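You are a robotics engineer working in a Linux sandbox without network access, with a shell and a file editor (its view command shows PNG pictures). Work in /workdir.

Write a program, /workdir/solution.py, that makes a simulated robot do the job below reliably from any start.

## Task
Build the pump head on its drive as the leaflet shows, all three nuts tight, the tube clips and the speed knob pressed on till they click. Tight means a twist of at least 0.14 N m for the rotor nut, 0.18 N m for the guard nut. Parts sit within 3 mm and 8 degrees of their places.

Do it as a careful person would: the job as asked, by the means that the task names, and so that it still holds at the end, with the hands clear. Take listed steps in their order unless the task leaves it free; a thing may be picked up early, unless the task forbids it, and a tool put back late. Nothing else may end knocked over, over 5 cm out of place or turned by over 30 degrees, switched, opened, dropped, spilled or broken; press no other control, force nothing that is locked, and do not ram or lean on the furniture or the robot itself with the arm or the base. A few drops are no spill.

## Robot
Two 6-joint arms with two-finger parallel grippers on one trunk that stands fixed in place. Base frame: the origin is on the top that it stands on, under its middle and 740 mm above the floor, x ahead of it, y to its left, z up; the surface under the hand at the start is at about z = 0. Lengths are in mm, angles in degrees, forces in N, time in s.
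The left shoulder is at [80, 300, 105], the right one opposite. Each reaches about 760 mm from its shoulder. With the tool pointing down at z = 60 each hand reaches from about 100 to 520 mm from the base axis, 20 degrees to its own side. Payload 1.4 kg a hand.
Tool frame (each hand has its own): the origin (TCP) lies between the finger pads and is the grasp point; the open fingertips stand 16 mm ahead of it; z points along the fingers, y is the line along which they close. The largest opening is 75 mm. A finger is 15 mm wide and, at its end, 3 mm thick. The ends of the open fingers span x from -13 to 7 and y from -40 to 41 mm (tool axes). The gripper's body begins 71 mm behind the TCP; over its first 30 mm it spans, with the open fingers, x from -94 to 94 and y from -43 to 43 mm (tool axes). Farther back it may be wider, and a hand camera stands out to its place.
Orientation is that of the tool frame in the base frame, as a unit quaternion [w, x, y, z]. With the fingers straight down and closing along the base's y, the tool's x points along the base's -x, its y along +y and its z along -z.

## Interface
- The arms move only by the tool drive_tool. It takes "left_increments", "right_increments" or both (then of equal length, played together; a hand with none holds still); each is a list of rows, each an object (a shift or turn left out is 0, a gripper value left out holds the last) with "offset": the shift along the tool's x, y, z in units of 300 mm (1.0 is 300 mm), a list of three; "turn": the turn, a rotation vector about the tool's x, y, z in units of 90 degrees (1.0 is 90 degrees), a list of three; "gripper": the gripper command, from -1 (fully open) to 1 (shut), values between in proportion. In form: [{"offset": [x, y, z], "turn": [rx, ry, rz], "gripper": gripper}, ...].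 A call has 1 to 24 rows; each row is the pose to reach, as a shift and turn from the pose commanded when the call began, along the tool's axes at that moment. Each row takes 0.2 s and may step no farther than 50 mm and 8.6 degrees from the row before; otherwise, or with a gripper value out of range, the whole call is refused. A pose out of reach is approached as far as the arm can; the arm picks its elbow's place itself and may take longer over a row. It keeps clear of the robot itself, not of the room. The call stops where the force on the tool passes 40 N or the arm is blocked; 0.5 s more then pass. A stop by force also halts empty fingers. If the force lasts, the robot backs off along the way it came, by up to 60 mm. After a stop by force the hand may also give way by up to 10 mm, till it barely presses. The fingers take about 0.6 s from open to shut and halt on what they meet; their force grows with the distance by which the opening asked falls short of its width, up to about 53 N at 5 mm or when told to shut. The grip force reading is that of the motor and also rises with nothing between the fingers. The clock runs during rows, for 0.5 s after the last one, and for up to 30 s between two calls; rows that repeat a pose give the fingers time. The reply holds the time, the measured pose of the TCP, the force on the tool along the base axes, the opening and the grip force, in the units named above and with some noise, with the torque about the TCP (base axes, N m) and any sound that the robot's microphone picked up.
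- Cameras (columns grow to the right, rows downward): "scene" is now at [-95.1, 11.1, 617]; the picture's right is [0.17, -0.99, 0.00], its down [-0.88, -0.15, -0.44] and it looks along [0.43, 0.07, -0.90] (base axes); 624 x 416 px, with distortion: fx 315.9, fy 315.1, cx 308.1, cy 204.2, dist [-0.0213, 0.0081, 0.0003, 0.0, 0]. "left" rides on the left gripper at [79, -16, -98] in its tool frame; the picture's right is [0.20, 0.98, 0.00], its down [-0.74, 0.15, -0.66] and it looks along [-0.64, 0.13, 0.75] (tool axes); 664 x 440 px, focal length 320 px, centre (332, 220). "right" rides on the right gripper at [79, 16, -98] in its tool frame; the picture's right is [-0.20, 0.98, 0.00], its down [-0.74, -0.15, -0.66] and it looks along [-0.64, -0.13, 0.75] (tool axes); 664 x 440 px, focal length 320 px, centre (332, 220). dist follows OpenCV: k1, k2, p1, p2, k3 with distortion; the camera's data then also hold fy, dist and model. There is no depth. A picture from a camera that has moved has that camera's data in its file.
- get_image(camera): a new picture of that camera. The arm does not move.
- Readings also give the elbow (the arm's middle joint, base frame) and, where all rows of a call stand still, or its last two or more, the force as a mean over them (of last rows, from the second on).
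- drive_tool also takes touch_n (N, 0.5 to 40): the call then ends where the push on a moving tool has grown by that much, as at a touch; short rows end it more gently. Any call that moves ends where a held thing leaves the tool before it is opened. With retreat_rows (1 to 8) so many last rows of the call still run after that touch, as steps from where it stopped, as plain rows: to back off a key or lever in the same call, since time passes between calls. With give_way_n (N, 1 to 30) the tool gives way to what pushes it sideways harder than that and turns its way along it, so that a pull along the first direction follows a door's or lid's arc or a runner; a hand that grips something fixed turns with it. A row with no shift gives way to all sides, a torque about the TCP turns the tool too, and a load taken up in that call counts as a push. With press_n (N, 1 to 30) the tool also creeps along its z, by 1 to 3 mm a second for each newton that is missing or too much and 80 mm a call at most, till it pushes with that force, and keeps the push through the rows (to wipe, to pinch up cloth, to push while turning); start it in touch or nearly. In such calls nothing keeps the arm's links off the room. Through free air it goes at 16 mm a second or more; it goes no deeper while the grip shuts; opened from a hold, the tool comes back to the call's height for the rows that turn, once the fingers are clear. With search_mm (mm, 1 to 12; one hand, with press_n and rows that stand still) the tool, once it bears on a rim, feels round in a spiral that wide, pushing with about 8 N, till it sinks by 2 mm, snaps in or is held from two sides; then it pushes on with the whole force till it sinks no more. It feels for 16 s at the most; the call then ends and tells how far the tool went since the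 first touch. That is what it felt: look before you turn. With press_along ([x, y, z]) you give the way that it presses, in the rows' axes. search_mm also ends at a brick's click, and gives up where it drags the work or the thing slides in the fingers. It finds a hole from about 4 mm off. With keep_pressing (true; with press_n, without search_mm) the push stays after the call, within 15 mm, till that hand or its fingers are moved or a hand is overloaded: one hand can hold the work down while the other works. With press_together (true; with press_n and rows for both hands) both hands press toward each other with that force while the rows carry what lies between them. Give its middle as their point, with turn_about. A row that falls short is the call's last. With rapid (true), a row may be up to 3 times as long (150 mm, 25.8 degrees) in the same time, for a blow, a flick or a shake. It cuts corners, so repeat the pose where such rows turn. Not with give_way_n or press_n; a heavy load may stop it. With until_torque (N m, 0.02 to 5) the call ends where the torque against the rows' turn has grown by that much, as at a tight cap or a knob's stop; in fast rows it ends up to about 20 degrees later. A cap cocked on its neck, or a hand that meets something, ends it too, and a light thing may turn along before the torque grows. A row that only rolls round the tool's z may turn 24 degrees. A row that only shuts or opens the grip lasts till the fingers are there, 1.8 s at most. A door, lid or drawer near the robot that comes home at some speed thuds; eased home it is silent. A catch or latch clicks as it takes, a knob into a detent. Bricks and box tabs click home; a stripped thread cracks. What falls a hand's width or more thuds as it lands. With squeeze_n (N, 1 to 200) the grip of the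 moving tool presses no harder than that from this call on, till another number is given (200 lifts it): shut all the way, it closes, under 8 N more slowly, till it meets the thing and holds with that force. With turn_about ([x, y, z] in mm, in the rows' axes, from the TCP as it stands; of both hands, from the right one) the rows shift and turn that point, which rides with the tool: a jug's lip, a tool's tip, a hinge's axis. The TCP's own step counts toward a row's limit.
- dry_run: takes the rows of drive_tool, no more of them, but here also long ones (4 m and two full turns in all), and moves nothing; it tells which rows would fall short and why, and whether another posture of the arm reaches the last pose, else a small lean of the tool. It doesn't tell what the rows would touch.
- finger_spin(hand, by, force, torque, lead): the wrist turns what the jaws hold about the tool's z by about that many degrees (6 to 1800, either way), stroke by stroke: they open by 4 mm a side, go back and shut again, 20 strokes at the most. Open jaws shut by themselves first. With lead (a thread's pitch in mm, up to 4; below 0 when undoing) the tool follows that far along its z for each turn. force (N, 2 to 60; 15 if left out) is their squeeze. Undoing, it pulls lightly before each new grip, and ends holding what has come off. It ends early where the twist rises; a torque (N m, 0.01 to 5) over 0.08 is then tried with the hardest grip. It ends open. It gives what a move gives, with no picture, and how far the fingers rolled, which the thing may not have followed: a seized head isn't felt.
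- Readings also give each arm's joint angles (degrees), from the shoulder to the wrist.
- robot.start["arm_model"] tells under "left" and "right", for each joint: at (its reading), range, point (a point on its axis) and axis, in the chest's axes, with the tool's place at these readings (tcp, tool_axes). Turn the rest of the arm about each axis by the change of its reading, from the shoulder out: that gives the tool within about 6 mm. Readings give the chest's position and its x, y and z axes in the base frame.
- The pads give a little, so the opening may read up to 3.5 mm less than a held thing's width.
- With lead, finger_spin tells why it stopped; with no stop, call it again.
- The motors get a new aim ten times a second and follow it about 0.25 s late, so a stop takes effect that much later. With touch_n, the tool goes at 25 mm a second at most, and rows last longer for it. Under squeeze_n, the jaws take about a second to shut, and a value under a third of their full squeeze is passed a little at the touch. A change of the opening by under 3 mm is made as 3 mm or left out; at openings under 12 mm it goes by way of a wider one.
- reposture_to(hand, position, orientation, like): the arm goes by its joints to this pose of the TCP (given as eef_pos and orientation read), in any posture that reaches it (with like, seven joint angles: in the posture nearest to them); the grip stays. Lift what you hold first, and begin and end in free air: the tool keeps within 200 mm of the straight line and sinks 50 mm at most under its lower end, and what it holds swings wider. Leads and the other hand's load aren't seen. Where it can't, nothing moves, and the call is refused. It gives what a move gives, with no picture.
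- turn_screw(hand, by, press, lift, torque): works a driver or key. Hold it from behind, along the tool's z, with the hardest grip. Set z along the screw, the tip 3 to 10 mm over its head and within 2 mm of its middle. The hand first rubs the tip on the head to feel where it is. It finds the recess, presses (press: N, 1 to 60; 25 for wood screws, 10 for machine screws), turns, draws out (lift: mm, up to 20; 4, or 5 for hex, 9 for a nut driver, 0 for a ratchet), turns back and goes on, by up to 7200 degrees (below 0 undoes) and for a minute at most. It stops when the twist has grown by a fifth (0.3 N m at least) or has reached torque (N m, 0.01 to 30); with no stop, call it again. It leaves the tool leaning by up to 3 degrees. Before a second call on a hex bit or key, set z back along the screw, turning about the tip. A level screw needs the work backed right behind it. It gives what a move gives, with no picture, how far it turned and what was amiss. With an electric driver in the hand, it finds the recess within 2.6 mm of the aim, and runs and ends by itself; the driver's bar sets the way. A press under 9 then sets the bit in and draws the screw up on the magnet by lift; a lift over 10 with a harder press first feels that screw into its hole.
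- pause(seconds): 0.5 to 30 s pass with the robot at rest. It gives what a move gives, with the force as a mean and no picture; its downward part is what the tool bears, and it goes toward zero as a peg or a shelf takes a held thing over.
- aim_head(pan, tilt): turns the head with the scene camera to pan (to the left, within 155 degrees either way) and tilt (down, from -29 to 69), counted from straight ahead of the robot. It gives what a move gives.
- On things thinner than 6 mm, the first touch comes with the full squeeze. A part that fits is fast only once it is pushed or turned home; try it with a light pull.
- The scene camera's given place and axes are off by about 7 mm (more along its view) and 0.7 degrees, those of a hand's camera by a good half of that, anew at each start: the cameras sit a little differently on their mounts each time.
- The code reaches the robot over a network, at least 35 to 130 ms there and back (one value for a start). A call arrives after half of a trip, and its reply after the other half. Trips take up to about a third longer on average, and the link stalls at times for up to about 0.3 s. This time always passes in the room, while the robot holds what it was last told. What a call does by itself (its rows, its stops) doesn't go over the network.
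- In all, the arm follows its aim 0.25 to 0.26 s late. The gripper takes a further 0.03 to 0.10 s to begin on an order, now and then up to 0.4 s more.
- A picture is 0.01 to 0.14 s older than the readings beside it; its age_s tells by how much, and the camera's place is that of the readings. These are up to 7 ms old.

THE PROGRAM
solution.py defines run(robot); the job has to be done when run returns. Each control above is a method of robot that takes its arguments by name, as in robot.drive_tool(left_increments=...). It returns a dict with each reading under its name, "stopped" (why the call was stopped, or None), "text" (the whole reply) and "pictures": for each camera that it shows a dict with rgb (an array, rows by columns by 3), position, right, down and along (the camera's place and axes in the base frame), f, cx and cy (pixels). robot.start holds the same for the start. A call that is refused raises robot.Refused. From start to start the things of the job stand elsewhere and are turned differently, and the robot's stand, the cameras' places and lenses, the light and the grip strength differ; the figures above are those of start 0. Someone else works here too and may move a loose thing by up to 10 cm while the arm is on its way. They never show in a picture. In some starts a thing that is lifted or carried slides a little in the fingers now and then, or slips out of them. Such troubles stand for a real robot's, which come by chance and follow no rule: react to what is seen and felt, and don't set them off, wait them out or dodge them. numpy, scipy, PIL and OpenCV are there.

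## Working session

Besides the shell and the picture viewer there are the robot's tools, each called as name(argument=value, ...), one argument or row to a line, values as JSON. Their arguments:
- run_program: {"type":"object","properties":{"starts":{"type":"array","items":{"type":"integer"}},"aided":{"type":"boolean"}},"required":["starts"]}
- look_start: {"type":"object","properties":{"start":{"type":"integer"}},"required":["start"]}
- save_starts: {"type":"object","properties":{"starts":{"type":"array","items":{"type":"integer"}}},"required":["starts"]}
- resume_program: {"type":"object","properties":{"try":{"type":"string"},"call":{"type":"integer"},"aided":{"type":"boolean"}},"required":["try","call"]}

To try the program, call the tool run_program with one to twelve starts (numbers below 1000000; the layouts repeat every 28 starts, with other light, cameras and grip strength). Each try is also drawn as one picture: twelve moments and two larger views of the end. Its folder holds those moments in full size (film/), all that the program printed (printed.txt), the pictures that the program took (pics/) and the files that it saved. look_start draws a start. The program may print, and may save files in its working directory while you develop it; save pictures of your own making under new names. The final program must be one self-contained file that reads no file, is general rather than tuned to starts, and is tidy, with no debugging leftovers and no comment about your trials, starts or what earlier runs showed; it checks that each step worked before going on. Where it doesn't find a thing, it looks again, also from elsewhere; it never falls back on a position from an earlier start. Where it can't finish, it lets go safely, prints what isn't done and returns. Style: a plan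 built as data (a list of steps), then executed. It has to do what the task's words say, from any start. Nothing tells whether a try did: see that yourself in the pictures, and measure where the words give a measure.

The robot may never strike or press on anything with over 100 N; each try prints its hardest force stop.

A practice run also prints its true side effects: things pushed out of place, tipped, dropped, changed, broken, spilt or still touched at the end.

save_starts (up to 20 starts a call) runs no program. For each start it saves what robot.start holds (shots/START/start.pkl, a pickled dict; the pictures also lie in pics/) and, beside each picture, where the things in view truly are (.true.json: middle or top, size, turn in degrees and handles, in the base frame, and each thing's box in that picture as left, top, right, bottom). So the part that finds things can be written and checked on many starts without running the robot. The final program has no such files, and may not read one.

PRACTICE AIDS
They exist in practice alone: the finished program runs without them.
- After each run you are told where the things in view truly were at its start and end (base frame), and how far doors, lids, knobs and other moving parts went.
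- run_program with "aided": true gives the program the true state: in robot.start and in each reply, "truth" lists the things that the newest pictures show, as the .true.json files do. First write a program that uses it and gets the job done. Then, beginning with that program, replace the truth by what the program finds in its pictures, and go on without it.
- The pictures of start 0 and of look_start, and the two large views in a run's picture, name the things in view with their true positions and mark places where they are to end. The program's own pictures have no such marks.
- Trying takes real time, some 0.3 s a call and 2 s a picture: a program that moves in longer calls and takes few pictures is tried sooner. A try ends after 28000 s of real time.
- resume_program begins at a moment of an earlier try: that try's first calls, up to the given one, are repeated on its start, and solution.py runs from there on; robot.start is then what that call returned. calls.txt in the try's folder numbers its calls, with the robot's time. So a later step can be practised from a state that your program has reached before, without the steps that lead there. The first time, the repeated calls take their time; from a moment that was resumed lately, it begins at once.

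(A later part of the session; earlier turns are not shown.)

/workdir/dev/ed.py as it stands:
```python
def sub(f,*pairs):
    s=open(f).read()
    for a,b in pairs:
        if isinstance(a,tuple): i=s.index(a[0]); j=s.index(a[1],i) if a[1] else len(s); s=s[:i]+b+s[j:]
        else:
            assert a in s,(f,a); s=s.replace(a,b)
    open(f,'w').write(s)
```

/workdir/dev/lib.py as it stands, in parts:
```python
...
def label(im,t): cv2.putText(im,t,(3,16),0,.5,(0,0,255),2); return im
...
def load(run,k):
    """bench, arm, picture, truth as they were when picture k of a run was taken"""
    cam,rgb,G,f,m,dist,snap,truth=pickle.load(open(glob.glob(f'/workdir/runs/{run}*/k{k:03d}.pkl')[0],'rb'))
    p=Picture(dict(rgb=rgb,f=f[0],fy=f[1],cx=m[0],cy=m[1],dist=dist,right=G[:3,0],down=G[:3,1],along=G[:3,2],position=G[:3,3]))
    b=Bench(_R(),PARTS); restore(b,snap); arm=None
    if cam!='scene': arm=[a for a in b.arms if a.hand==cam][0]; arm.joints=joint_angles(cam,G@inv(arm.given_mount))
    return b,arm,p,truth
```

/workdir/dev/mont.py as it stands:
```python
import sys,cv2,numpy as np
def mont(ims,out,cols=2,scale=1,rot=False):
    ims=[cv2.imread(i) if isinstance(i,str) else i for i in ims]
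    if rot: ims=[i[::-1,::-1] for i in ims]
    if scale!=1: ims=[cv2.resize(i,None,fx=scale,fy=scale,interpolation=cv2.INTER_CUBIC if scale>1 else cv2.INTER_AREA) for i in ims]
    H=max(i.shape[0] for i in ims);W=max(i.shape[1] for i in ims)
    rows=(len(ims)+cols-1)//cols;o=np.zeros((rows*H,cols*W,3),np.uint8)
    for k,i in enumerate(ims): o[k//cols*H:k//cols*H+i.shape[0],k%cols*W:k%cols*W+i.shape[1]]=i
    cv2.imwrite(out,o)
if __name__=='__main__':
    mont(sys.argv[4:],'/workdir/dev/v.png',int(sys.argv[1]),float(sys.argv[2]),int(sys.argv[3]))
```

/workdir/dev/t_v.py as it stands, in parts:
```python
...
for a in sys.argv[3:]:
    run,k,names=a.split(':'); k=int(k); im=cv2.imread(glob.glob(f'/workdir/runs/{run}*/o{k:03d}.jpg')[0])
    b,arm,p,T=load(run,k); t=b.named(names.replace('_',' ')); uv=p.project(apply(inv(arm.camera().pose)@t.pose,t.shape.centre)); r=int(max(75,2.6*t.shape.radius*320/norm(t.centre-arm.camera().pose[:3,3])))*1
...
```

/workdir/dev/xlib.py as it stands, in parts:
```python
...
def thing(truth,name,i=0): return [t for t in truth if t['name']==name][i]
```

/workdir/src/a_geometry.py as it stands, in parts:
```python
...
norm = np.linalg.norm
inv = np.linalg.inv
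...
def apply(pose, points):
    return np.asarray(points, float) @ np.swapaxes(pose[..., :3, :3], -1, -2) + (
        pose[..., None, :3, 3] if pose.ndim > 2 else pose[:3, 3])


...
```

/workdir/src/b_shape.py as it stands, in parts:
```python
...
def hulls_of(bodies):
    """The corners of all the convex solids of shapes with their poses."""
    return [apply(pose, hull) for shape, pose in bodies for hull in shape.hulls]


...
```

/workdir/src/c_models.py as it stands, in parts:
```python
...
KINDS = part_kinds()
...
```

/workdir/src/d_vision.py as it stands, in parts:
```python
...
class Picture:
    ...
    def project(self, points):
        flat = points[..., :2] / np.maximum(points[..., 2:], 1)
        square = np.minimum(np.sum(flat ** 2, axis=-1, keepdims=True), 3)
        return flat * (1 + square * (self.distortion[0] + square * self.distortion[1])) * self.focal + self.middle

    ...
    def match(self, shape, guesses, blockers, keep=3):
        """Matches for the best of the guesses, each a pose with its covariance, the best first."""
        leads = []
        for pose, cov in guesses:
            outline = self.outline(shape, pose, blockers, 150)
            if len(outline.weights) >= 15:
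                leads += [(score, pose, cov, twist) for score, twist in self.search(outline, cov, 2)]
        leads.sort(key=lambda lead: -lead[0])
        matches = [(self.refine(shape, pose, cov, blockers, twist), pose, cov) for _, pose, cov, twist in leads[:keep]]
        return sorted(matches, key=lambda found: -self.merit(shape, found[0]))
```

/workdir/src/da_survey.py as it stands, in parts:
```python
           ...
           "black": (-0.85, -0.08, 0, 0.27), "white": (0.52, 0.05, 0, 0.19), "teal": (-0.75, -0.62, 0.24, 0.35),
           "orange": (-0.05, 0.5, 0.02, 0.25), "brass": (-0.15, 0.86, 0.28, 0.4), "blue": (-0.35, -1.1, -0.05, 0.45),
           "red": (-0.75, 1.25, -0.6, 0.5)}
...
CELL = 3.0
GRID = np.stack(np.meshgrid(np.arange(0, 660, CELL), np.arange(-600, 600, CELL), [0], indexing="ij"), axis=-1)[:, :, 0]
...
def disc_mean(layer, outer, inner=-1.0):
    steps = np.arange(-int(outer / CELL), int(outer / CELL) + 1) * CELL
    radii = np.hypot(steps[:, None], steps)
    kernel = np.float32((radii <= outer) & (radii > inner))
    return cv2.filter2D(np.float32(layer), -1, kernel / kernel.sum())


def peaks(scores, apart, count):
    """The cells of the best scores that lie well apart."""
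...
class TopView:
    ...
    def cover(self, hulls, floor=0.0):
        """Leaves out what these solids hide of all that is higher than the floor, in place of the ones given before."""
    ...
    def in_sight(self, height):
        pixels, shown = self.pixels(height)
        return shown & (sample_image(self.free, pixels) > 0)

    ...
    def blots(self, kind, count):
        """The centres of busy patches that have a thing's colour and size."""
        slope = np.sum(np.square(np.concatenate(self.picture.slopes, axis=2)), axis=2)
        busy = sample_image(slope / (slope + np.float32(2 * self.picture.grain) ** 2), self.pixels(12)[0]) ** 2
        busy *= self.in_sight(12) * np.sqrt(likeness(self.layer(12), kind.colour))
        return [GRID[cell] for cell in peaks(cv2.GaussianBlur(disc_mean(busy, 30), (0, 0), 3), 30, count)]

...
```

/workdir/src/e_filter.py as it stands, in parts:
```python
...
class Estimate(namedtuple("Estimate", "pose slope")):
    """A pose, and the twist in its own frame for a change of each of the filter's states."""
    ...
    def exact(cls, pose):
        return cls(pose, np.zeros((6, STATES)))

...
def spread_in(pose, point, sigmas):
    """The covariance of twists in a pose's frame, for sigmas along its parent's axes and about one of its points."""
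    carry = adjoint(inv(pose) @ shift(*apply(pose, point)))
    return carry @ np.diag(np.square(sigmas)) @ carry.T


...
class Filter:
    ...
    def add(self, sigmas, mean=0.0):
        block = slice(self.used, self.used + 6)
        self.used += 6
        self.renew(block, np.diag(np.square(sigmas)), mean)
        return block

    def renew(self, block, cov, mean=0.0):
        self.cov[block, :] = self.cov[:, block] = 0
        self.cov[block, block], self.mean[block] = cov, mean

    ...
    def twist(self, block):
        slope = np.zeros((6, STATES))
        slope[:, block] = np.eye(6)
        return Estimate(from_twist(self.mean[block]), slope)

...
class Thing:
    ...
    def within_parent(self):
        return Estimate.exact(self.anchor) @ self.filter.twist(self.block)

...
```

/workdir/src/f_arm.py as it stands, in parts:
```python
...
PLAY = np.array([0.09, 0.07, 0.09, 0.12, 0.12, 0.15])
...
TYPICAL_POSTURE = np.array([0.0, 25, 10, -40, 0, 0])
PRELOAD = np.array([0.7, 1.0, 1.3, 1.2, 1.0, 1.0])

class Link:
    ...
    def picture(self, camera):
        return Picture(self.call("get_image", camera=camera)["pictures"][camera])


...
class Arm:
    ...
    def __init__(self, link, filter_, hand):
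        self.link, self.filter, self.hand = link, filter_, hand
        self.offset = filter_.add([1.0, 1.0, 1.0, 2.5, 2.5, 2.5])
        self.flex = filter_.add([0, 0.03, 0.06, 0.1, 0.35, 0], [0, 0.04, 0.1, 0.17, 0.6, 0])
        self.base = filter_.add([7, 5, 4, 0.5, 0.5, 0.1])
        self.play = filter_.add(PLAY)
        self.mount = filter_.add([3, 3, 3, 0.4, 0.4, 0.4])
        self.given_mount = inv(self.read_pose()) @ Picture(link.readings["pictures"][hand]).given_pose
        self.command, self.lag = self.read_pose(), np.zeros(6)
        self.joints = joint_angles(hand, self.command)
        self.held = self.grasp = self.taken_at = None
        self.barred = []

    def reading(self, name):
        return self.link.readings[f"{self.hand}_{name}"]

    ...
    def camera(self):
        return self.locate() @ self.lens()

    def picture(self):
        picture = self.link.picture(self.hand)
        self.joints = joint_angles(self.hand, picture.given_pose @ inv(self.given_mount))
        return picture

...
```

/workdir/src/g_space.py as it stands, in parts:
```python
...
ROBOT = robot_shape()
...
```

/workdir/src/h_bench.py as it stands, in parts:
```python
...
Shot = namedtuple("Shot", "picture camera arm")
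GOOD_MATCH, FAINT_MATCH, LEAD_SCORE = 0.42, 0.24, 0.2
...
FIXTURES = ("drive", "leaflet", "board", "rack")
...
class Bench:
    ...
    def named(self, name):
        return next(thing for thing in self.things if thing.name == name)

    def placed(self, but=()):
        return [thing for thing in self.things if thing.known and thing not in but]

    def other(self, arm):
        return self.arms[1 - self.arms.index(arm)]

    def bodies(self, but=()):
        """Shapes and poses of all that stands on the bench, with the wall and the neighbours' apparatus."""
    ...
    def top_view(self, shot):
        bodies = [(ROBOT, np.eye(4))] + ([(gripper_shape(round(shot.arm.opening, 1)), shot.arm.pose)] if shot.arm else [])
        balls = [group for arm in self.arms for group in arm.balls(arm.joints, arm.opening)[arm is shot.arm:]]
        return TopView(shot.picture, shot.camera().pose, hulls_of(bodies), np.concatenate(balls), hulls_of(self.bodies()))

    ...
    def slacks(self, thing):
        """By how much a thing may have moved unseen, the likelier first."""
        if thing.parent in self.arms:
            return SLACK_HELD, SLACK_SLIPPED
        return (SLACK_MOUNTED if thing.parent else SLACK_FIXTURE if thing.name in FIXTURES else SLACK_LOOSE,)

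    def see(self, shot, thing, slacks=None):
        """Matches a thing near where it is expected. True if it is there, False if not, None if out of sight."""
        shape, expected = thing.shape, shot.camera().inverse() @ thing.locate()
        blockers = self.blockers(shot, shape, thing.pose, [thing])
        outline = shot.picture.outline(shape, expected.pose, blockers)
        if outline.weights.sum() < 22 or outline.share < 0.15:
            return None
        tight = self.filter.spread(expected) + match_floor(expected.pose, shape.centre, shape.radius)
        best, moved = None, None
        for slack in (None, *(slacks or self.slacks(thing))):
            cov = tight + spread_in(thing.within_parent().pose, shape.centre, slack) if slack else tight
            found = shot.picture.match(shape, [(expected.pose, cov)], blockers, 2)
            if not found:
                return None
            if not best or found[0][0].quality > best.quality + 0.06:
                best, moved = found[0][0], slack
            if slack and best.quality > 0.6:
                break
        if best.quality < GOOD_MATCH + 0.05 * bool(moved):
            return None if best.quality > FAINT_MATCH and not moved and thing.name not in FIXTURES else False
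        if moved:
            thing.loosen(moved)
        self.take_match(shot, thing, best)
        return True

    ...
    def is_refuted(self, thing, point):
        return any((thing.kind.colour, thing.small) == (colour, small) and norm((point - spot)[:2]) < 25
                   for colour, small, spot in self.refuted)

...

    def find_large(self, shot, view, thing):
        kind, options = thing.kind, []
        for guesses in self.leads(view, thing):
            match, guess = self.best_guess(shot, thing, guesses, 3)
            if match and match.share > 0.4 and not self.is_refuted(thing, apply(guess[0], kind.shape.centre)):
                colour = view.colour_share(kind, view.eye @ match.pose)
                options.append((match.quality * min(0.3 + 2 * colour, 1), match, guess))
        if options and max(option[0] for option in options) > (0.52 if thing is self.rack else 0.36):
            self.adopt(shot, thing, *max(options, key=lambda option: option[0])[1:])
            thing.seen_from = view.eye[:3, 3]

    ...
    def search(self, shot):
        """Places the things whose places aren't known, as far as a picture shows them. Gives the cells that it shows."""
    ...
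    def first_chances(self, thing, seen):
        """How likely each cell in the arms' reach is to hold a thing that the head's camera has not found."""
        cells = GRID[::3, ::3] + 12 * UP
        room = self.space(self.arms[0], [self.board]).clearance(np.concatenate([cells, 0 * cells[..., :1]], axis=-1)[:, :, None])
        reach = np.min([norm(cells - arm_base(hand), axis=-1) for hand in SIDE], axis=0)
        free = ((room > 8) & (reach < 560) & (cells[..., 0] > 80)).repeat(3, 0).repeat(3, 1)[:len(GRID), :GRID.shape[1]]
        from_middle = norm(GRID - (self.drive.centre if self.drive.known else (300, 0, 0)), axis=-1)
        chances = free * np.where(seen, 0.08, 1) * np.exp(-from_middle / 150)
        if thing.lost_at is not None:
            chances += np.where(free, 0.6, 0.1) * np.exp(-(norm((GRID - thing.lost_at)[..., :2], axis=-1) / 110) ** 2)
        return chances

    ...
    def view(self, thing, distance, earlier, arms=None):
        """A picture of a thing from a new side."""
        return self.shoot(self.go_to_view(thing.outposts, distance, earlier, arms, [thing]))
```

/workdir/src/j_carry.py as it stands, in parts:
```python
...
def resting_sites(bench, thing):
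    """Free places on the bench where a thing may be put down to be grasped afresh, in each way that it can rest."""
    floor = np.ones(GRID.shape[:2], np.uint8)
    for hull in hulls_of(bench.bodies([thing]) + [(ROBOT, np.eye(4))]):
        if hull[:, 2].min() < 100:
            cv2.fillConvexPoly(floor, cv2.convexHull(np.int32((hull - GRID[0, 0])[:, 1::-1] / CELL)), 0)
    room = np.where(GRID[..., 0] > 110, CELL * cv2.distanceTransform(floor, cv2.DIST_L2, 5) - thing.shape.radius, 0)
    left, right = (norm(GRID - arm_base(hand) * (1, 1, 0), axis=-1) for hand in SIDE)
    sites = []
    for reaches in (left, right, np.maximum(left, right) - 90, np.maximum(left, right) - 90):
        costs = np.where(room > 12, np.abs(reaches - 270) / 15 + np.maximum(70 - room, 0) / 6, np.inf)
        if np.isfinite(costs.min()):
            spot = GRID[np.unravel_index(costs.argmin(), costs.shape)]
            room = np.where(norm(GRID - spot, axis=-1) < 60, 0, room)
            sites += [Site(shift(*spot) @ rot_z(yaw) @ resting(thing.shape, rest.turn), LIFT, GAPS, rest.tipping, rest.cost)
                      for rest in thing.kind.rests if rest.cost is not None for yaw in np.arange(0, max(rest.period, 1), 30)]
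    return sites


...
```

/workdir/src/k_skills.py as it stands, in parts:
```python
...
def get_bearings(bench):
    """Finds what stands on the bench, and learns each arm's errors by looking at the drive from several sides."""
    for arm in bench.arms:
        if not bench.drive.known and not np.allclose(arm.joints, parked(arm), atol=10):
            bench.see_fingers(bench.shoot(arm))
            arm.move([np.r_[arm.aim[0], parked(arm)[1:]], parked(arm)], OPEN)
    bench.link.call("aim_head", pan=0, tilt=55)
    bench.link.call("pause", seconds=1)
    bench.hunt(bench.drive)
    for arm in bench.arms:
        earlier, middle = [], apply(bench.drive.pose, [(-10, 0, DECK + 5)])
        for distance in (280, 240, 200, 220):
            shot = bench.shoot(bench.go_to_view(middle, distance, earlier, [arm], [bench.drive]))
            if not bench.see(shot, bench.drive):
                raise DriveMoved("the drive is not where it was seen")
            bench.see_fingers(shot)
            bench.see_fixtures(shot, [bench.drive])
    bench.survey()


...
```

```bash
cd /workdir/dev && cat > e1.py <<'E'
from ed import sub
sub('/workdir/src/da_survey.py',
('"orange": (-0.05, 0.5, 0.02, 0.25)','"orange": (-0.1, 0.58, 0.04, 0.38)'),
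("        return [GRID[cell] for cell in peaks(cv2.GaussianBlur(disc_mean(busy, 30), (0, 0), 3), 30, count)]",
"        alone = disc_mean(busy, 30) - disc_mean(busy, 70, 45) / (disc_mean(self.in_sight(12), 70, 45) + 0.05)\n        return [GRID[cell] for cell in peaks(cv2.GaussianBlur(alone, (0, 0), 3), 30, count)]"))
sub('/workdir/src/h_bench.py',
("            if match and match.share > 0.4 and not self.is_refuted(thing, apply(guess[0], kind.shape.centre)):","            if match and match.share > 0.4 and self.may_stand(thing, guess[0]):"),
("    def find_large(self",'''    def may_stand(self, thing, pose):
        """The leaflet faces the robot, the rack stands well to its right, and nothing is where it was looked for in vain."""
        if thing is self.leaflet and inv(pose)[0, 3] > -250:
            return False
        if thing is self.rack and not (self.leaflet.known and (inv(self.leaflet.pose) @ pose)[1, 3] < -250):
            return False
        return not self.is_refuted(thing, apply(pose, thing.shape.centre))

    def find_large(self'''),
("(cells[..., 0] > 80))","(cells[..., 0] > 40))"),("(reach < 560)","(reach < 620)"),
(("        best, moved = None, None\n","        if moved:\n"),'''        best, moved = None, None
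        trials = [(None, 1, 2)] + [(slack, 1, 2) for slack in slacks or self.slacks(thing)] + [(None, 4, 8)] * (thing is self.drive)
        for number, (slack, widening, leads) in enumerate(trials):
            cov = widening * tight + (spread_in(thing.within_parent().pose, shape.centre, slack) if slack else 0)
            found = shot.picture.match(shape, [(expected.pose, cov)], blockers, leads)
            if not found:
                return None
            if not best or found[0][0].quality > best.quality + 0.06:
                best, moved = found[0][0], slack
            if number and best.quality > 0.62:
                break
        if best.quality < GOOD_MATCH + (0.1 if thing is self.drive and shot.arm else 0.05 * bool(moved)):
            return None if best.quality > FAINT_MATCH and not moved and thing.name not in FIXTURES else False
'''))
sub('/workdir/src/d_vision.py',("self.search(outline, cov, 2)]","self.search(outline, cov, max(keep // len(guesses), 2))]"))
sub('/workdir/src/f_arm.py',
(("        self.offset = filter_.add(","        self.given_mount"),'''        self.offset, self.flex, self.base, self.play, self.mount = (filter_.add(*error) for error in ARM_ERRORS)
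'''),
("PRELOAD = ",'''ARM_ERRORS = (((1, 1, 1, 2.7, 2.7, 2.7), 0), ((0, 0.03, 0.06, 0.1, 0.35, 0), (0, 0.04, 0.1, 0.17, 0.6, 0)),
              ((7, 5, 4, 0.5, 0.5, 0.1), 0), (PLAY, 0), ((3, 3, 3, 0.4, 0.4, 0.4), 0))
PRELOAD = '''),
("    def reading(self, name):",'''    def doubt(self):
        """Takes the arm's errors to be as uncertain as at first."""
        for block, (sigmas, _) in zip((self.offset, self.flex, self.base, self.play, self.mount), ARM_ERRORS):
            self.filter.renew(block, np.diag(np.square(sigmas)), self.filter.mean[block].copy())

    def reading(self, name):'''))
sub('/workdir/src/k_skills.py',
("""    for arm in bench.arms:
        if not bench.drive.known and""","""    for arm in bench.arms:
        arm.doubt()
        if not bench.drive.known and"""))
sub('/workdir/src/j_carry.py',
(("    floor = np.ones(GRID","    left, right = "),'''    def cells(points):
        return cv2.convexHull(np.int32((points - GRID[0, 0])[:, 1::-1] / CELL))

    standing = hulls_of([(other.shape, other.pose) for other in bench.placed() if other.name != "rack"] + [(ROBOT, np.eye(4))])
    floor = cv2.fillConvexPoly(np.zeros(GRID.shape[:2], np.uint8), cells(np.concatenate(standing)), 1)
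    floor = cv2.dilate(floor, np.ones((21, 21)))
    for hull in hulls_of(bench.bodies([thing]) + [(ROBOT, np.eye(4))]):
        if hull[:, 2].min() < 100:
            cv2.fillConvexPoly(floor, cells(hull), 0)
    room = np.where(GRID[..., 0] > 110, CELL * cv2.distanceTransform(floor, cv2.DIST_L2, 5) - thing.shape.radius, 0)
'''),("Free places on the bench where","Free places among the things where"))
E
python e1.py; cat > t.py <<'E'
from lib import *
for r in sorted(glob.glob('/workdir/runs/01[345]*')):
    run=r.split('/')[-1]
    try: b,arm,p,T=load(run,3)
    except Exception as e: continue
    if arm: continue
    shot=Shot(p,lambda: Estimate.exact(p.given_pose)@b.filter.twist(b.head_mount),None); view=b.top_view(shot); out=[]
    for name in (*FIXTURES,'guard','track','plate'):
        view.cover(hulls_of(b.bodies())); b.find_large(shot,view,b.named(name))
    view.cover(hulls_of(b.bodies())); x=[x for x in T if x['name']=='pump rotor'][0]['centre']
    L=view.blots(KINDS['rotor'],10); d=[norm((l-x)[:2]) for l in L]; b.find_large(shot,view,b.named('rotor'))
    print(run[9:],np.argmin(d),round(min(d)),[t.name for t in b.things if not t.small and not t.known],b.named('rotor').known and round(norm((b.named('rotor').centre-x)[:2])),end=' | ',flush=True)
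b,arm,p,T=load('015_start149',8); shot=Shot(p,arm.camera,arm); print(b.see(shot,b.drive),b.filter.mean[arm.offset])
E
python t.py
```

```text
100 0 21 [] 5 | 102 0 15 [] 2 | 88 0 11 [] 10 | 93 7 16 [] 8 | 98 0 16 [] 7 | 99 0 5 [] 5 | 113 7 7 [] 7 | 114 0 17 [] 16 | 116 0 9 [] 6 | 120 2 13 [] 7 | 121 0 15 [] 9 | 93 7 11 [] 8 | 140 1 16 [] 12 | 141 0 12 [] 11 | 142 0 9 [] 9 | 143 8 15 [] 13 | 145 0 19 [] 19 | 147 4 21 ['rack'] 10 | 148 0 7 [] 13 | 149 0 19 [] 11 | 150 0 13 [] 15 | 153 2 9 [] 20 | 157 0 12 [] 10 | 161 2 19 [] 12 | True [ 1.53 -1.26 -0.11 -5.85 -0.34  1.11]
```

```bash
cd /workdir/runs && for s in 142 143 148 153; do echo "== $s"; grep -n -B4 -A3 "left the tool" 015_start$s/notes.txt | grep -v " see . \(drive\|leaflet\|board\|rack\)" | cut -c1-170; done | head -70
```

```text
== 142
29-[39 t67 p13]    identify rotor True [('rotor', 0.79, 1.0, 0)] None [420.6 218.5  16.9] tilt 0.0
30-[39 t67 p13] leg left (50, (0, 0, 4.5), 10, 1) 30.9 7 0 [363.24  70.01  55.  ]
31-[45 t72 p14]    see l rotor True 0.77 1.0 [ 0.5 -1.  -0.9 -0.1  0.2 -0. ]
32-[46 t74 p14] closed in [-1.06 -0.15  0.2   0.12 -0.05  0.07] [1.0, -0.2, 0.4]
33:[48 t77 p14] REPLY drive_tool {'stopped': 'stopped in row 4 (left hand): the held thing left the tool; the commanded pose is now the measured one', 'stopped in row 4 (
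34-[48 t77 p14] SETBACK the hand met something
35-[55 t86 p14] set down [ -2.78   2.89 -22.81  -2.42  -0.06   0.27] [-2.2, 0.7, 23.9]
--
449-[587 t836 p129] leg left (20, (0, 0, 20), 60, 2) 45.0 7 0 [301.69  96.58  56.31]
450-[594 t847 p130]    see l blue clip True 0.76 1.0 [ 0.   1.1  1.3 -0.2  0.2 -0.9]
451-[595 t848 p130] closed in [ 0.76 -2.4   0.82  0.53 -0.07  0.12] [-1.1, -0.8, 0.3]
452-[598 t851 p131]    see l blue clip True 0.73 0.84 [-0.1 -0.1 -3.2 -0.8  0.3 -0.3]
453:[600 t855 p131] REPLY drive_tool {'stopped': 'stopped in row 14 (left hand): the held thing left the tool; the commanded pose is now the measured one', 'stopped in ro
454-[600 t855 p131] SETBACK the arm met something on its way
== 143
214-[277 t373 p65] leg right (26.6, (0, 0, 10), 40, 2) 35.8 7 0 [358.88 138.46  90.  ]
215-[284 t381 p66]    see r rotor nut True 0.57 0.95 [-2.8 -1.2 -0.5  0.3 -0.1 -0. ]
216-[286 t384 p66] closed in [ 1.52 -0.52 -0.52  0.18  0.13  0.26] [-0.4, 0.0, 0.7]
217-[289 t387 p67]    see r rotor nut True 0.59 0.71 [-1.5 -0.1  1.2  0.3 -0.2  0. ]
218:[291 t390 p67] REPLY drive_tool {'stopped': 'stopped in row 6 (right hand): the held thing left the tool; the commanded pose is now the measured one', 'stopped in row
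219-[291 t390 p67] SETBACK the arm met something on its way
== 148
435-[485 t699 p125]    identify plate True [('plate', 0.89, 1.0, 0)] None [265.7 357.6   3.7] tilt 1.0
436-[485 t699 p125] leg left (50, (0, 0, 5), 10, 1) 29.7 7 0 [390.23 138.42  81.95]
437-[491 t706 p126]    see l plate True 0.88 1.0 [ 0.5 -1.6 -0.  -0.4  0.1 -0.3]
438-[492 t708 p126] closed in [ 0.02 -0.16 -0.73 -0.03  0.24  0.41] [-0.4, -0.1, -0.1]
439:[494 t711 p126] REPLY drive_tool {'stopped': 'stopped in row 4 (left hand): the held thing left the tool; the commanded pose is now the measured one', 'stopped in row
440-[494 t711 p126] SETBACK the hand met something
441-[500 t718 p126] set down [-1.68 -0.59 -4.78  0.23 -0.2   0.27] [-0.7, 1.2, 6.5]
442-[505 t723 p127]    identify plate True [('plate', 0.89, 1.0, 0)] None [258.7 360.    3.7] tilt 0.0
== 153
34-[40 t68 p13] leg left (50, (0, 0, 4.5), 0, 1) 62.0 7 0 [ 111. -132.    0.]
35-[46 t74 p14]    see l rotor True 0.48 1.0 [ 0.3 -0.3  0.8  0.1  0.1 -0.3]
36-[49 t78 p14] closed in [ 0.17 -0.21  0.86 -0.09  0.17  0.21] [-0.1, 0.5, -0.3]
37-[52 t81 p15]    see l rotor True 0.6 0.92 [ 0.   0.4 -0.4  0.5  0.1  0. ]
38:[54 t84 p15] REPLY drive_tool {'stopped': 'stopped in row 5 (left hand): the held thing left the tool; the commanded pose is now the measured one', 'heard': 'thud', 's
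39-[54 t84 p15] SETBACK the arm met something on its way
--
537-[634 t967 p154] leg left (34.8, array([55.7,  0. , 37. ]), 30, 0) 29.6 7 0 [326.6  -77.73  54.99]
538-[641 t975 p155]    see l track True 0.7 0.91 [-1.5  0.7  1.2  0.1  0.1 -0. ]
539-[644 t978 p155] closed in [-0.05 -0.68  1.08  0.05 -0.5   0.46] [0.7, 0.9, -0.1]
540-[647 t981 p156]    see l track True 0.7 0.84 [-0.2  0.3  0.4  0.2  0.3  0.6]
541:[649 t983 p156] REPLY drive_tool {'stopped': 'stopped in row 7 (left hand): the held thing left the tool; the commanded pose is now the measured one', 'heard': 'thud'
542-[649 t983 p156] SETBACK the arm met something on its way
```

```bash
cd /workdir/runs && for s in 140 148 153; do echo "== $s"; grep -n -B7 "SETBACK \(a pose\|a straight\|the roller\)" 015_start$s/notes.txt | grep -v " see . \(drive\|leaflet\|board\|rack\)" | cut -c1-190; done | head -70
```

```text
== 140
95-[122 t172 p31]    see r roller 2 True 0.53 0.58 [-0.5 -0.1  2.1 -0.  -0.4  0. ]
96-[127 t179 p32]    see r roller 2 True 0.65 0.58 [-1.   0.1  0.7 -0.1 -0.1  0. ]
98-[127 t179 p32]    see r rotor True 0.7 0.75 [-0.3  0.1  0.2 -0.1 -0.1  0.2]
100-[130 t184 p33]    see l rotor True 0.59 0.65 [ 0.4 -1.6 -0.7 -0.  -0.  -0. ]
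101-[130 t184 p33]    see l roller 2 True 0.59 0.73 [  1.7   0.1  -1.   -0.1 -13.   -0. ]
102:[130 t184 p33] SETBACK a pose is out of the arm's reach
--
116-[171 t240 p39]    see r roller 2 True 0.6 0.62 [ -7.8   0.2 -17.5   0.9  11.4   0.2]
118-[171 t240 p39]    see r rotor True 0.66 0.7 [-0.   0.2 -0.3 -0.1 -0.2  0. ]
120-[172 t240 p40]    see l rotor True 0.58 0.61 [ 0.5 -1.1 -0.4 -0.  -0.  -0. ]
121-[172 t240 p40]    see l roller 2 True 0.54 0.75 [ -1.3  -0.9  -9.3  -0.6 -25.8  -0.1]
122-[172 t240 p40] miss [ -3.25  -1.29  -8.75  -1.1  -15.93   0.25]
123:[172 t240 p40] SETBACK a pose is out of the arm's reach
--
134-[204 t283 p44]    see r rotor True 0.69 0.77 [ 0.2  0.   0.2 -0.   0.  -0.1]
136-[207 t287 p45]    see l rotor True 0.57 0.66 [ 0.5 -1.1 -0.3 -0.  -0.  -0. ]
137-[207 t287 p45]    see l roller 2 True 0.53 0.75 [-3.5  0.8 18.9 -0.2 -0.9 -0. ]
138-[212 t296 p46]    see r roller 2 False
140-[212 t296 p46]    see r rotor True 0.61 0.73 [-0.1  1.  -0.3 -0.1 -0.  -3.7]
141:[212 t296 p46] SETBACK the roller 2 has slipped
== 148
402-[428 t610 p116]    see l rotor True 0.58 0.58 [-0.9 -0.8 -0.2  0.   0.  -0. ]
403-[428 t610 p116]    see l roller 4 True 0.51 0.42 [  0.8  -2.2   0.5   0.5 -12.    0.5]
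404-[428 t610 p116] miss [ 0.19  0.05 -2.63 -0.17 -4.82  0.42]
405-[429 t613 p116] down 0 [ 1.22 -0.06 -1.42  0.18 -0.88 -0.47] [-1.5, -3.6, -1.3]
406-[430 t616 p116] down 2 [ 0.72  1.27 -1.56  0.57 -0.93 -0.58] [-0.3, -4.2, -0.8]
407-[431 t619 p116] down 4 [ 1.64  0.13 -0.89  0.84 -0.84 -0.62] [-0.4, -0.5, 0.1]
408:[431 t619 p116] SETBACK a straight move is out of the arm's reach
== 153
307-[342 t522 p89] misfit roller 2 [2.18 0.67 0.69]
309-[345 t524 p90]    see l roller 2 True 0.83 0.91 [-0.6  0.2  0.6  0.1 -0.3 -0. ]
310-[345 t524 p90] misfit roller 2 [2.11 0.49 0.58]
312-[348 t528 p91]    see l roller 2 True 0.68 0.94 [-0.6 -2.2  1.2  0.  -0.   0. ]
313-[348 t528 p91] misfit roller 2 [2.21 0.13 0.57]
314:[348 t528 p91] SETBACK the roller 2 does not sit on its seat
```

```bash
cd /workdir/dev && sed -n 84,142p ../runs/015_start140/notes.txt | grep -v " see . \(drive\|leaflet\|board\|rack\|rotor\)" | cut -c1-150; cat > t_c.py <<'E'
from lib import *
# t_c.py run thing k... : crops round a thing's estimate with the overlay
run,name=sys.argv[1],sys.argv[2].replace('_',' '); ims=[]
for k in map(int,sys.argv[3:]):
    b,arm,p,T=load(run,k); t=b.named(name); E=arm.camera().pose if arm else p.given_pose
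    im=cv2.imread(glob.glob(f'/workdir/runs/{run}*/o{k:03d}.jpg')[0]); c=apply(inv(E),t.centre); uv=p.project(c)*2
    if arm: uv=p.size*2-uv
    r=int(max(t.shape.radius*2.6,50)*640/c[2]); im=cv2.getRectSubPix(im,(2*r,2*r),tuple(map(float,uv)))
    ims.append(label(cv2.resize(im,(440,440),interpolation=cv2.INTER_CUBIC),str(k)))
ims+=[0*ims[0]]*(-len(ims)%4); cv2.imwrite('v.png',np.vstack([np.hstack(ims[i:i+4]) for i in range(0,len(ims),4)]))
E
python t_c.py 015_start140 roller_2 30 31 32 33 39 40 44 45
```

```text
[107 t154 p28]    see r roller 1 True 0.83 0.89 [-0.7 -0.   0.8  0.3  0.2  0. ]
[107 t154 p28] misfit roller 1 [ 0.09 -0.09  0.12]
[107 t154 p28] CHECKPOINT 12 107 cpu 28
[110 t158 p29]    identify roller 2 True [('roller 2', 0.87, 1.0, 0)] True [ 421.  -155.6   22.6] tilt 0.0
[110 t158 p29]    identify roller 3 True [('roller 3', 0.86, 1.0, 0)] True [ 517.7 -187.5    8.6] tilt 1.0
[110 t158 p29]    identify rotor nut True [('rotor nut', 0.68, 0.99, 1)] True [ 337.6 -212.5   22. ] tilt 1.0
[110 t158 p29] leg right (22, (0, 0, 10), 20, 2) 31.9 7 0 [336.4   48.55  63.05]
[117 t167 p30]    see r roller 2 True 0.64 1.0 [-1.2 -0.9  1.1  0.2 -0.1 -0. ]
[119 t169 p30] closed in [ 0.21 -0.15  1.12  0.12  0.15  0.19] [0.9, 0.2, 0.6]
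[122 t172 p31]    see r roller 2 True 0.53 0.58 [-0.5 -0.1  2.1 -0.  -0.4  0. ]
[127 t179 p32]    see r roller 2 True 0.65 0.58 [-1.   0.1  0.7 -0.1 -0.1  0. ]
[130 t184 p33]    see l roller 2 True 0.59 0.73 [  1.7   0.1  -1.   -0.1 -13.   -0. ]
[130 t184 p33] SETBACK a pose is out of the arm's reach
[140 t198 p33] set down [ 0.54  0.55  0.63  0.13 -0.12  0.11] [-0.9, 0.4, -0.1]
[145 t202 p34]    identify roller 2 True [('roller 2', 0.77, 0.76, 0)] True [ 420.4 -155.7   22.6] tilt 0.0
[145 t202 p34] leg right (22, (0, 0, 10), 20, 2) 31.9 7 0 [336.35  48.61  63.08]
[151 t209 p35]    see r roller 2 True 0.72 0.74 [ 1.6 -1.3 -0.9  0.3 -1.1 -0. ]
[155 t215 p35] closed in [-0.18 -0.93  0.99  0.26  0.27  0.21] [-2.0, -0.1, -0.3]
[158 t218 p36]    see r roller 2 True 0.61 0.6 [-0.3 -0.   1.3  0.1 -0.1  0. ]
[163 t227 p37]    see r roller 2 True 0.59 0.6 [-1.3  0.1  0.9  0.1 -0.1  0. ]
[166 t232 p38]    see l roller 2 True 0.79 0.75 [ 8.6  1.3 21.5 -1.3 -8.5  0. ]
[171 t240 p39]    see r roller 2 True 0.6 0.62 [ -7.8   0.2 -17.5   0.9  11.4   0.2]
[172 t240 p40]    see l roller 2 True 0.54 0.75 [ -1.3  -0.9  -9.3  -0.6 -25.8  -0.1]
[172 t240 p40] miss [ -3.25  -1.29  -8.75  -1.1  -15.93   0.25]
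[172 t240 p40] SETBACK a pose is out of the arm's reach
[182 t258 p40] set down [ 5.31 -1.35  7.7   0.63  1.18  0.23] [0.0, 0.4, 0.2]
[187 t261 p41]    identify roller 2 True [('roller 2', 0.77, 0.76, 0)] True [ 417.3 -158.3   22.6] tilt 0.0
[187 t261 p41] leg right (22, (0, 0, 10), 20, 2) 31.9 7 0 [336.19  48.55  63.1 ]
[193 t267 p42]    see r roller 2 True 0.68 0.74 [ 0.2 -2.1 -0.8  0.3 -0.  -0.1]
[196 t272 p42] closed in [0.57 0.08 0.37 0.28 0.07 0.16] [0.7, 0.5, 0.5]
[199 t275 p43]    see r roller 2 True 0.67 0.59 [-0.4  0.2  2.6 -0.1 -0.2  0. ]
[204 t283 p44]    see r roller 2 True 0.63 0.58 [-1.3  0.1  0.8 -0.  -0.1  0. ]
[207 t287 p45]    see l roller 2 True 0.53 0.75 [-3.5  0.8 18.9 -0.2 -0.9 -0. ]
[212 t296 p46]    see r roller 2 False
[212 t296 p46] SETBACK the roller 2 has slipped
[222 t312 p46] set down [-0.98  0.63 -2.4   0.04 -0.4   0.31] [-1.3, -0.3, 3.1]
```

View /workdir/dev/v.png

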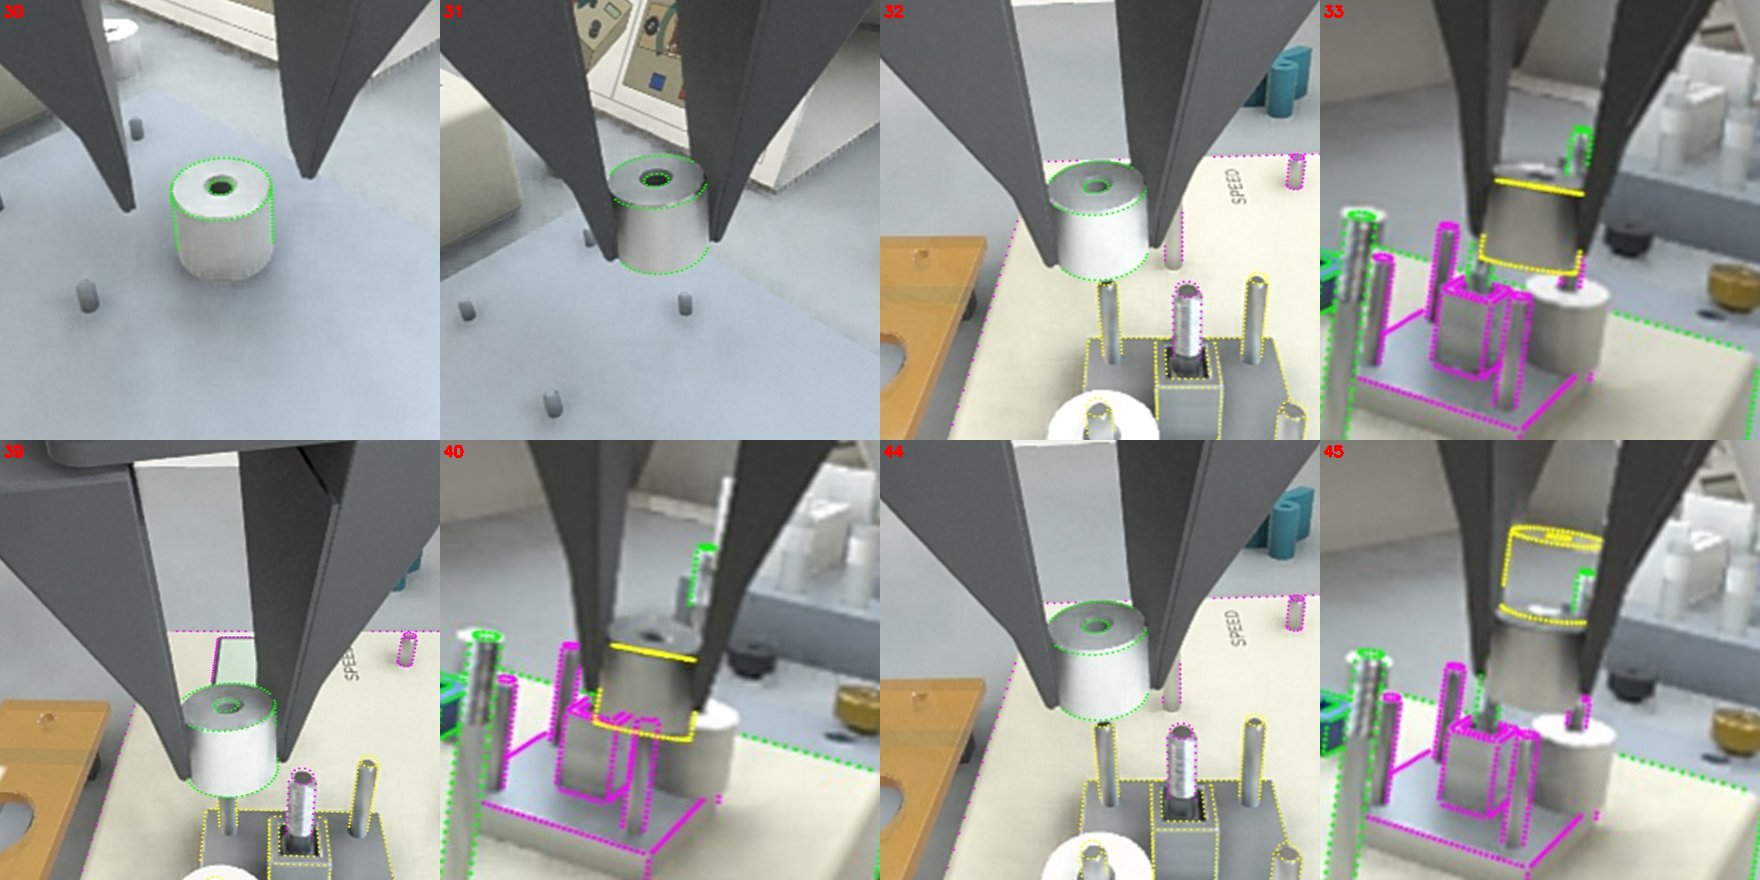

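```bash
cd /workdir/dev && sed -n 345,408p ../runs/015_start148/notes.txt | grep -v " see . \(drive\|leaflet\|board\|rack\|rotor\)" | cut -c1-130 | head -50; sed -n 292,322p ../runs/015_start153/notes.txt | cut -c1-130; python t_c.py 015_start153 roller_2 87 88 89 90 91 92; cp v.png v1.png;  python t_c.py 015_start148 roller_4 101 102 115 116; python -c "
import cv2,numpy as np; cv2.imwrite('v.png',np.vstack([cv2.imread('v1.png'),cv2.imread('v.png')]))"
```

```text
[376 t537 p100]    see l roller 4 True 0.58 0.54 [-0.9  1.3  0.4  0.1  0.2  0. ]
[381 t544 p101]    see r roller 4 True 0.57 0.66 [ 2.8 -0.5 -1.4  0.9  6.  -0.1]
[382 t544 p102]    see l roller 4 True 0.59 0.45 [-1.  -0.3  0.1  0.1 -8.4  0.3]
[382 t544 p102] miss [-0.05  0.33  2.29  1.13 -2.86  0.21]
[387 t553 p103]    see r roller 4 True 0.63 0.68 [-1.9  0.3  0.   0.4  9.2 -0.3]
[388 t553 p104]    see l roller 4 True 0.58 0.42 [-0.1  0.2  0.5  0.1 -7.5  0.3]
[388 t553 p104] miss [ 0.27  0.62  1.67  0.81  1.17 -0.34]
[393 t561 p105]    see r roller 4 True 0.64 0.67 [-0.7  0.1 -0.3  0.3  7.7 -0.3]
[394 t561 p106]    see l roller 4 True 0.59 0.41 [-0.6  0.6  0.6  0.1 -7.   0.3]
[394 t561 p106] miss [ 0.05 -1.09  1.18  0.29  0.27 -0.25]
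[399 t569 p107]    see r roller 4 True 0.61 0.67 [-0.2 -0.  -0.6  0.3  7.3 -0.4]
[400 t569 p108]    see l roller 4 True 0.57 0.44 [ 0.1 -0.8 -0.2  0.1 -6.1  0.3]
[400 t569 p108] miss [-0.54  0.36 -1.79  0.42  1.06  0.2 ]
[401 t571 p108] down 0 [ 2.91 -0.76 -1.11  0.42 -0.3  -0.35] [-0.2, 0.9, -0.6]
[402 t574 p108] down 2 [ 3.06 -0.3  -1.08  0.73 -0.6  -0.58] [-0.3, 0.4, 0.4]
[403 t577 p108] down 4 [ 4.18 -0.6  -1.33  0.93 -0.96 -0.85] [-0.7, 0.0, 0.9]
[409 t586 p109]    see r roller 4 True 0.67 0.66 [ 0.   0.   0.2 -1.2  6.7 -0.4]
[410 t586 p110]    see l roller 4 True 0.52 0.44 [ 1.1 -1.4  0.2  0.2 -9.2  0.4]
[410 t586 p110] miss [ 1.13 -0.28 -0.99 -1.03 -2.6   0.11]
[415 t594 p111]    see r roller 4 True 0.64 0.68 [-2.4  0.4  0.2 -0.1  9.  -0.3]
[416 t594 p112]    see l roller 4 True 0.6 0.43 [ 0.4 -0.5  0.9  0.2 -8.5  0.4]
[416 t594 p112] miss [-0.59  0.2   0.21  0.15  0.1   0.23]
[421 t602 p113]    see r roller 4 True 0.62 0.67 [ 0.4 -0.1 -0.9  0.6  8.5 -0.3]
[422 t602 p114]    see l roller 4 True 0.57 0.44 [ 0.9 -1.6 -0.3  0.1 -6.3  0.3]
[422 t602 p114] miss [-0.11 -0.49 -1.81  0.8   2.04  0.11]
[427 t610 p115]    see r roller 4 True 0.64 0.66 [ 0.8 -0.   0.2 -0.8  7.1 -0.4]
[428 t610 p116]    see l roller 4 True 0.51 0.42 [  0.8  -2.2   0.5   0.5 -12.    0.5]
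[428 t610 p116] miss [ 0.19  0.05 -2.63 -0.17 -4.82  0.42]
[429 t613 p116] down 0 [ 1.22 -0.06 -1.42  0.18 -0.88 -0.47] [-1.5, -3.6, -1.3]
[430 t616 p116] down 2 [ 0.72  1.27 -1.56  0.57 -0.93 -0.58] [-0.3, -4.2, -0.8]
[431 t619 p116] down 4 [ 1.64  0.13 -0.89  0.84 -0.84 -0.62] [-0.4, -0.5, 0.1]
[431 t619 p116] SETBACK a straight move is out of the arm's reach
[327 t497 p86] miss [ 0.74 -2.55  0.73 -1.2  -0.7  -0.26]
[329 t499 p87]    see l roller 2 True 0.58 0.63 [-4.5 -0.4  0.8  0.2 -0.8  0. ]
[329 t499 p87]    see l drive True 0.75 0.51 [-0.4  0.8  0.1  0.   0.  -0.1]
[329 t499 p87]    see l rotor True 0.74 0.44 [ 1.1 -1.6 -0.9 -0.   0.1  0.1]
[330 t499 p88]    see r drive True 0.66 0.76 [ 0.  -0.1 -0.   0.   0.   0. ]
[330 t499 p88]    see r rotor True 0.49 0.7 [ 0.2  0.4 -0.3  0.1  0.  -0. ]
[330 t499 p88]    see r roller 2 True 0.56 0.59 [ 3.8 -4.7  0.4  0.3  0.   0. ]
[330 t499 p88] miss [-0.71  0.97 -0.6   0.41 -0.67  0.28]
[331 t502 p88] down 0 [-0.79  1.14 -1.89  0.49 -1.25 -0.13] [-0.7, 0.7, -0.6]
[332 t505 p88] down 2 [-0.67  0.23 -6.29  0.56 -1.09 -0.23] [0.7, 0.4, 0.6]
[335 t511 p88] sink 4.7 [-0.26 -0.06 11.03  0.56 -1.09 -0.24] [-0.3, 0.6, 0.6]
[337 t515 p88] sink -5 [-0.17 -0.55  4.86  0.48 -0.72 -0.21] [-0.7, -0.5, 1.6]
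[339 t520 p88] sink -7 [ 0.07 -0.17  0.28  0.56 -0.93 -0.09] [0.0, 0.8, 3.5]
[342 t522 p89]    see l drive True 0.77 0.58 [ 0.   0.   0.1 -0.   0.   0. ]
[342 t522 p89]    see l roller 2 True 0.78 0.9 [-0.3 -2.3  1.  -0.7  0.3  0. ]
[342 t522 p89] misfit roller 2 [2.18 0.67 0.69]
[345 t524 p90]    see l drive True 0.72 0.63 [ 0.   0.5 -0.2  0.1 -0.1 -0. ]
[345 t524 p90]    see l roller 2 True 0.83 0.91 [-0.6  0.2  0.6  0.1 -0.3 -0. ]
[345 t524 p90] misfit roller 2 [2.11 0.49 0.58]
[348 t528 p91]    see l drive True 0.72 0.8 [ 0.2  0.1 -0.6  0.1 -0.  -0. ]
[348 t528 p91]    see l roller 2 True 0.68 0.94 [-0.6 -2.2  1.2  0.  -0.   0. ]
[348 t528 p91] misfit roller 2 [2.21 0.13 0.57]
[348 t528 p91] SETBACK the roller 2 does not sit on its seat
[352 t533 p92]    see l drive True 0.79 0.7 [ 1.5 -1.6 -0.3 -0.  -0.1  0.2]
[352 t533 p92]    see l leaflet True 0.76 0.21 [ 1.9  1.7  0.1  0.1 -0.   0.2]
[352 t533 p92]    see l board True 0.57 0.6 [-0.3 -0.2  0.   0.   0.   0. ]
[352 t533 p92]    see l rack True 0.5 0.52 [ 1.2  0.4  0.1  0.  -0.   0. ]
[352 t533 p92]    identify roller 2 True [('roller 2', 0.73, 1.0, 0)] True [306.5 -62.4  72.3] tilt 1.0
[352 t533 p92]    identify guard None [('guard', 0.94, 0.13, 0)] None [213.3 -19.6  14. ] tilt 0.0
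[352 t533 p92] leg left (22, (0, 0, 10), 20, 2) 28.7 7 0 [307.87 -60.84  62.91]
[358 t539 p93]    see l roller 2 True 0.74 0.92 [ 0.3 -1.5  0.2  0.3 -0.7 -0.1]
```

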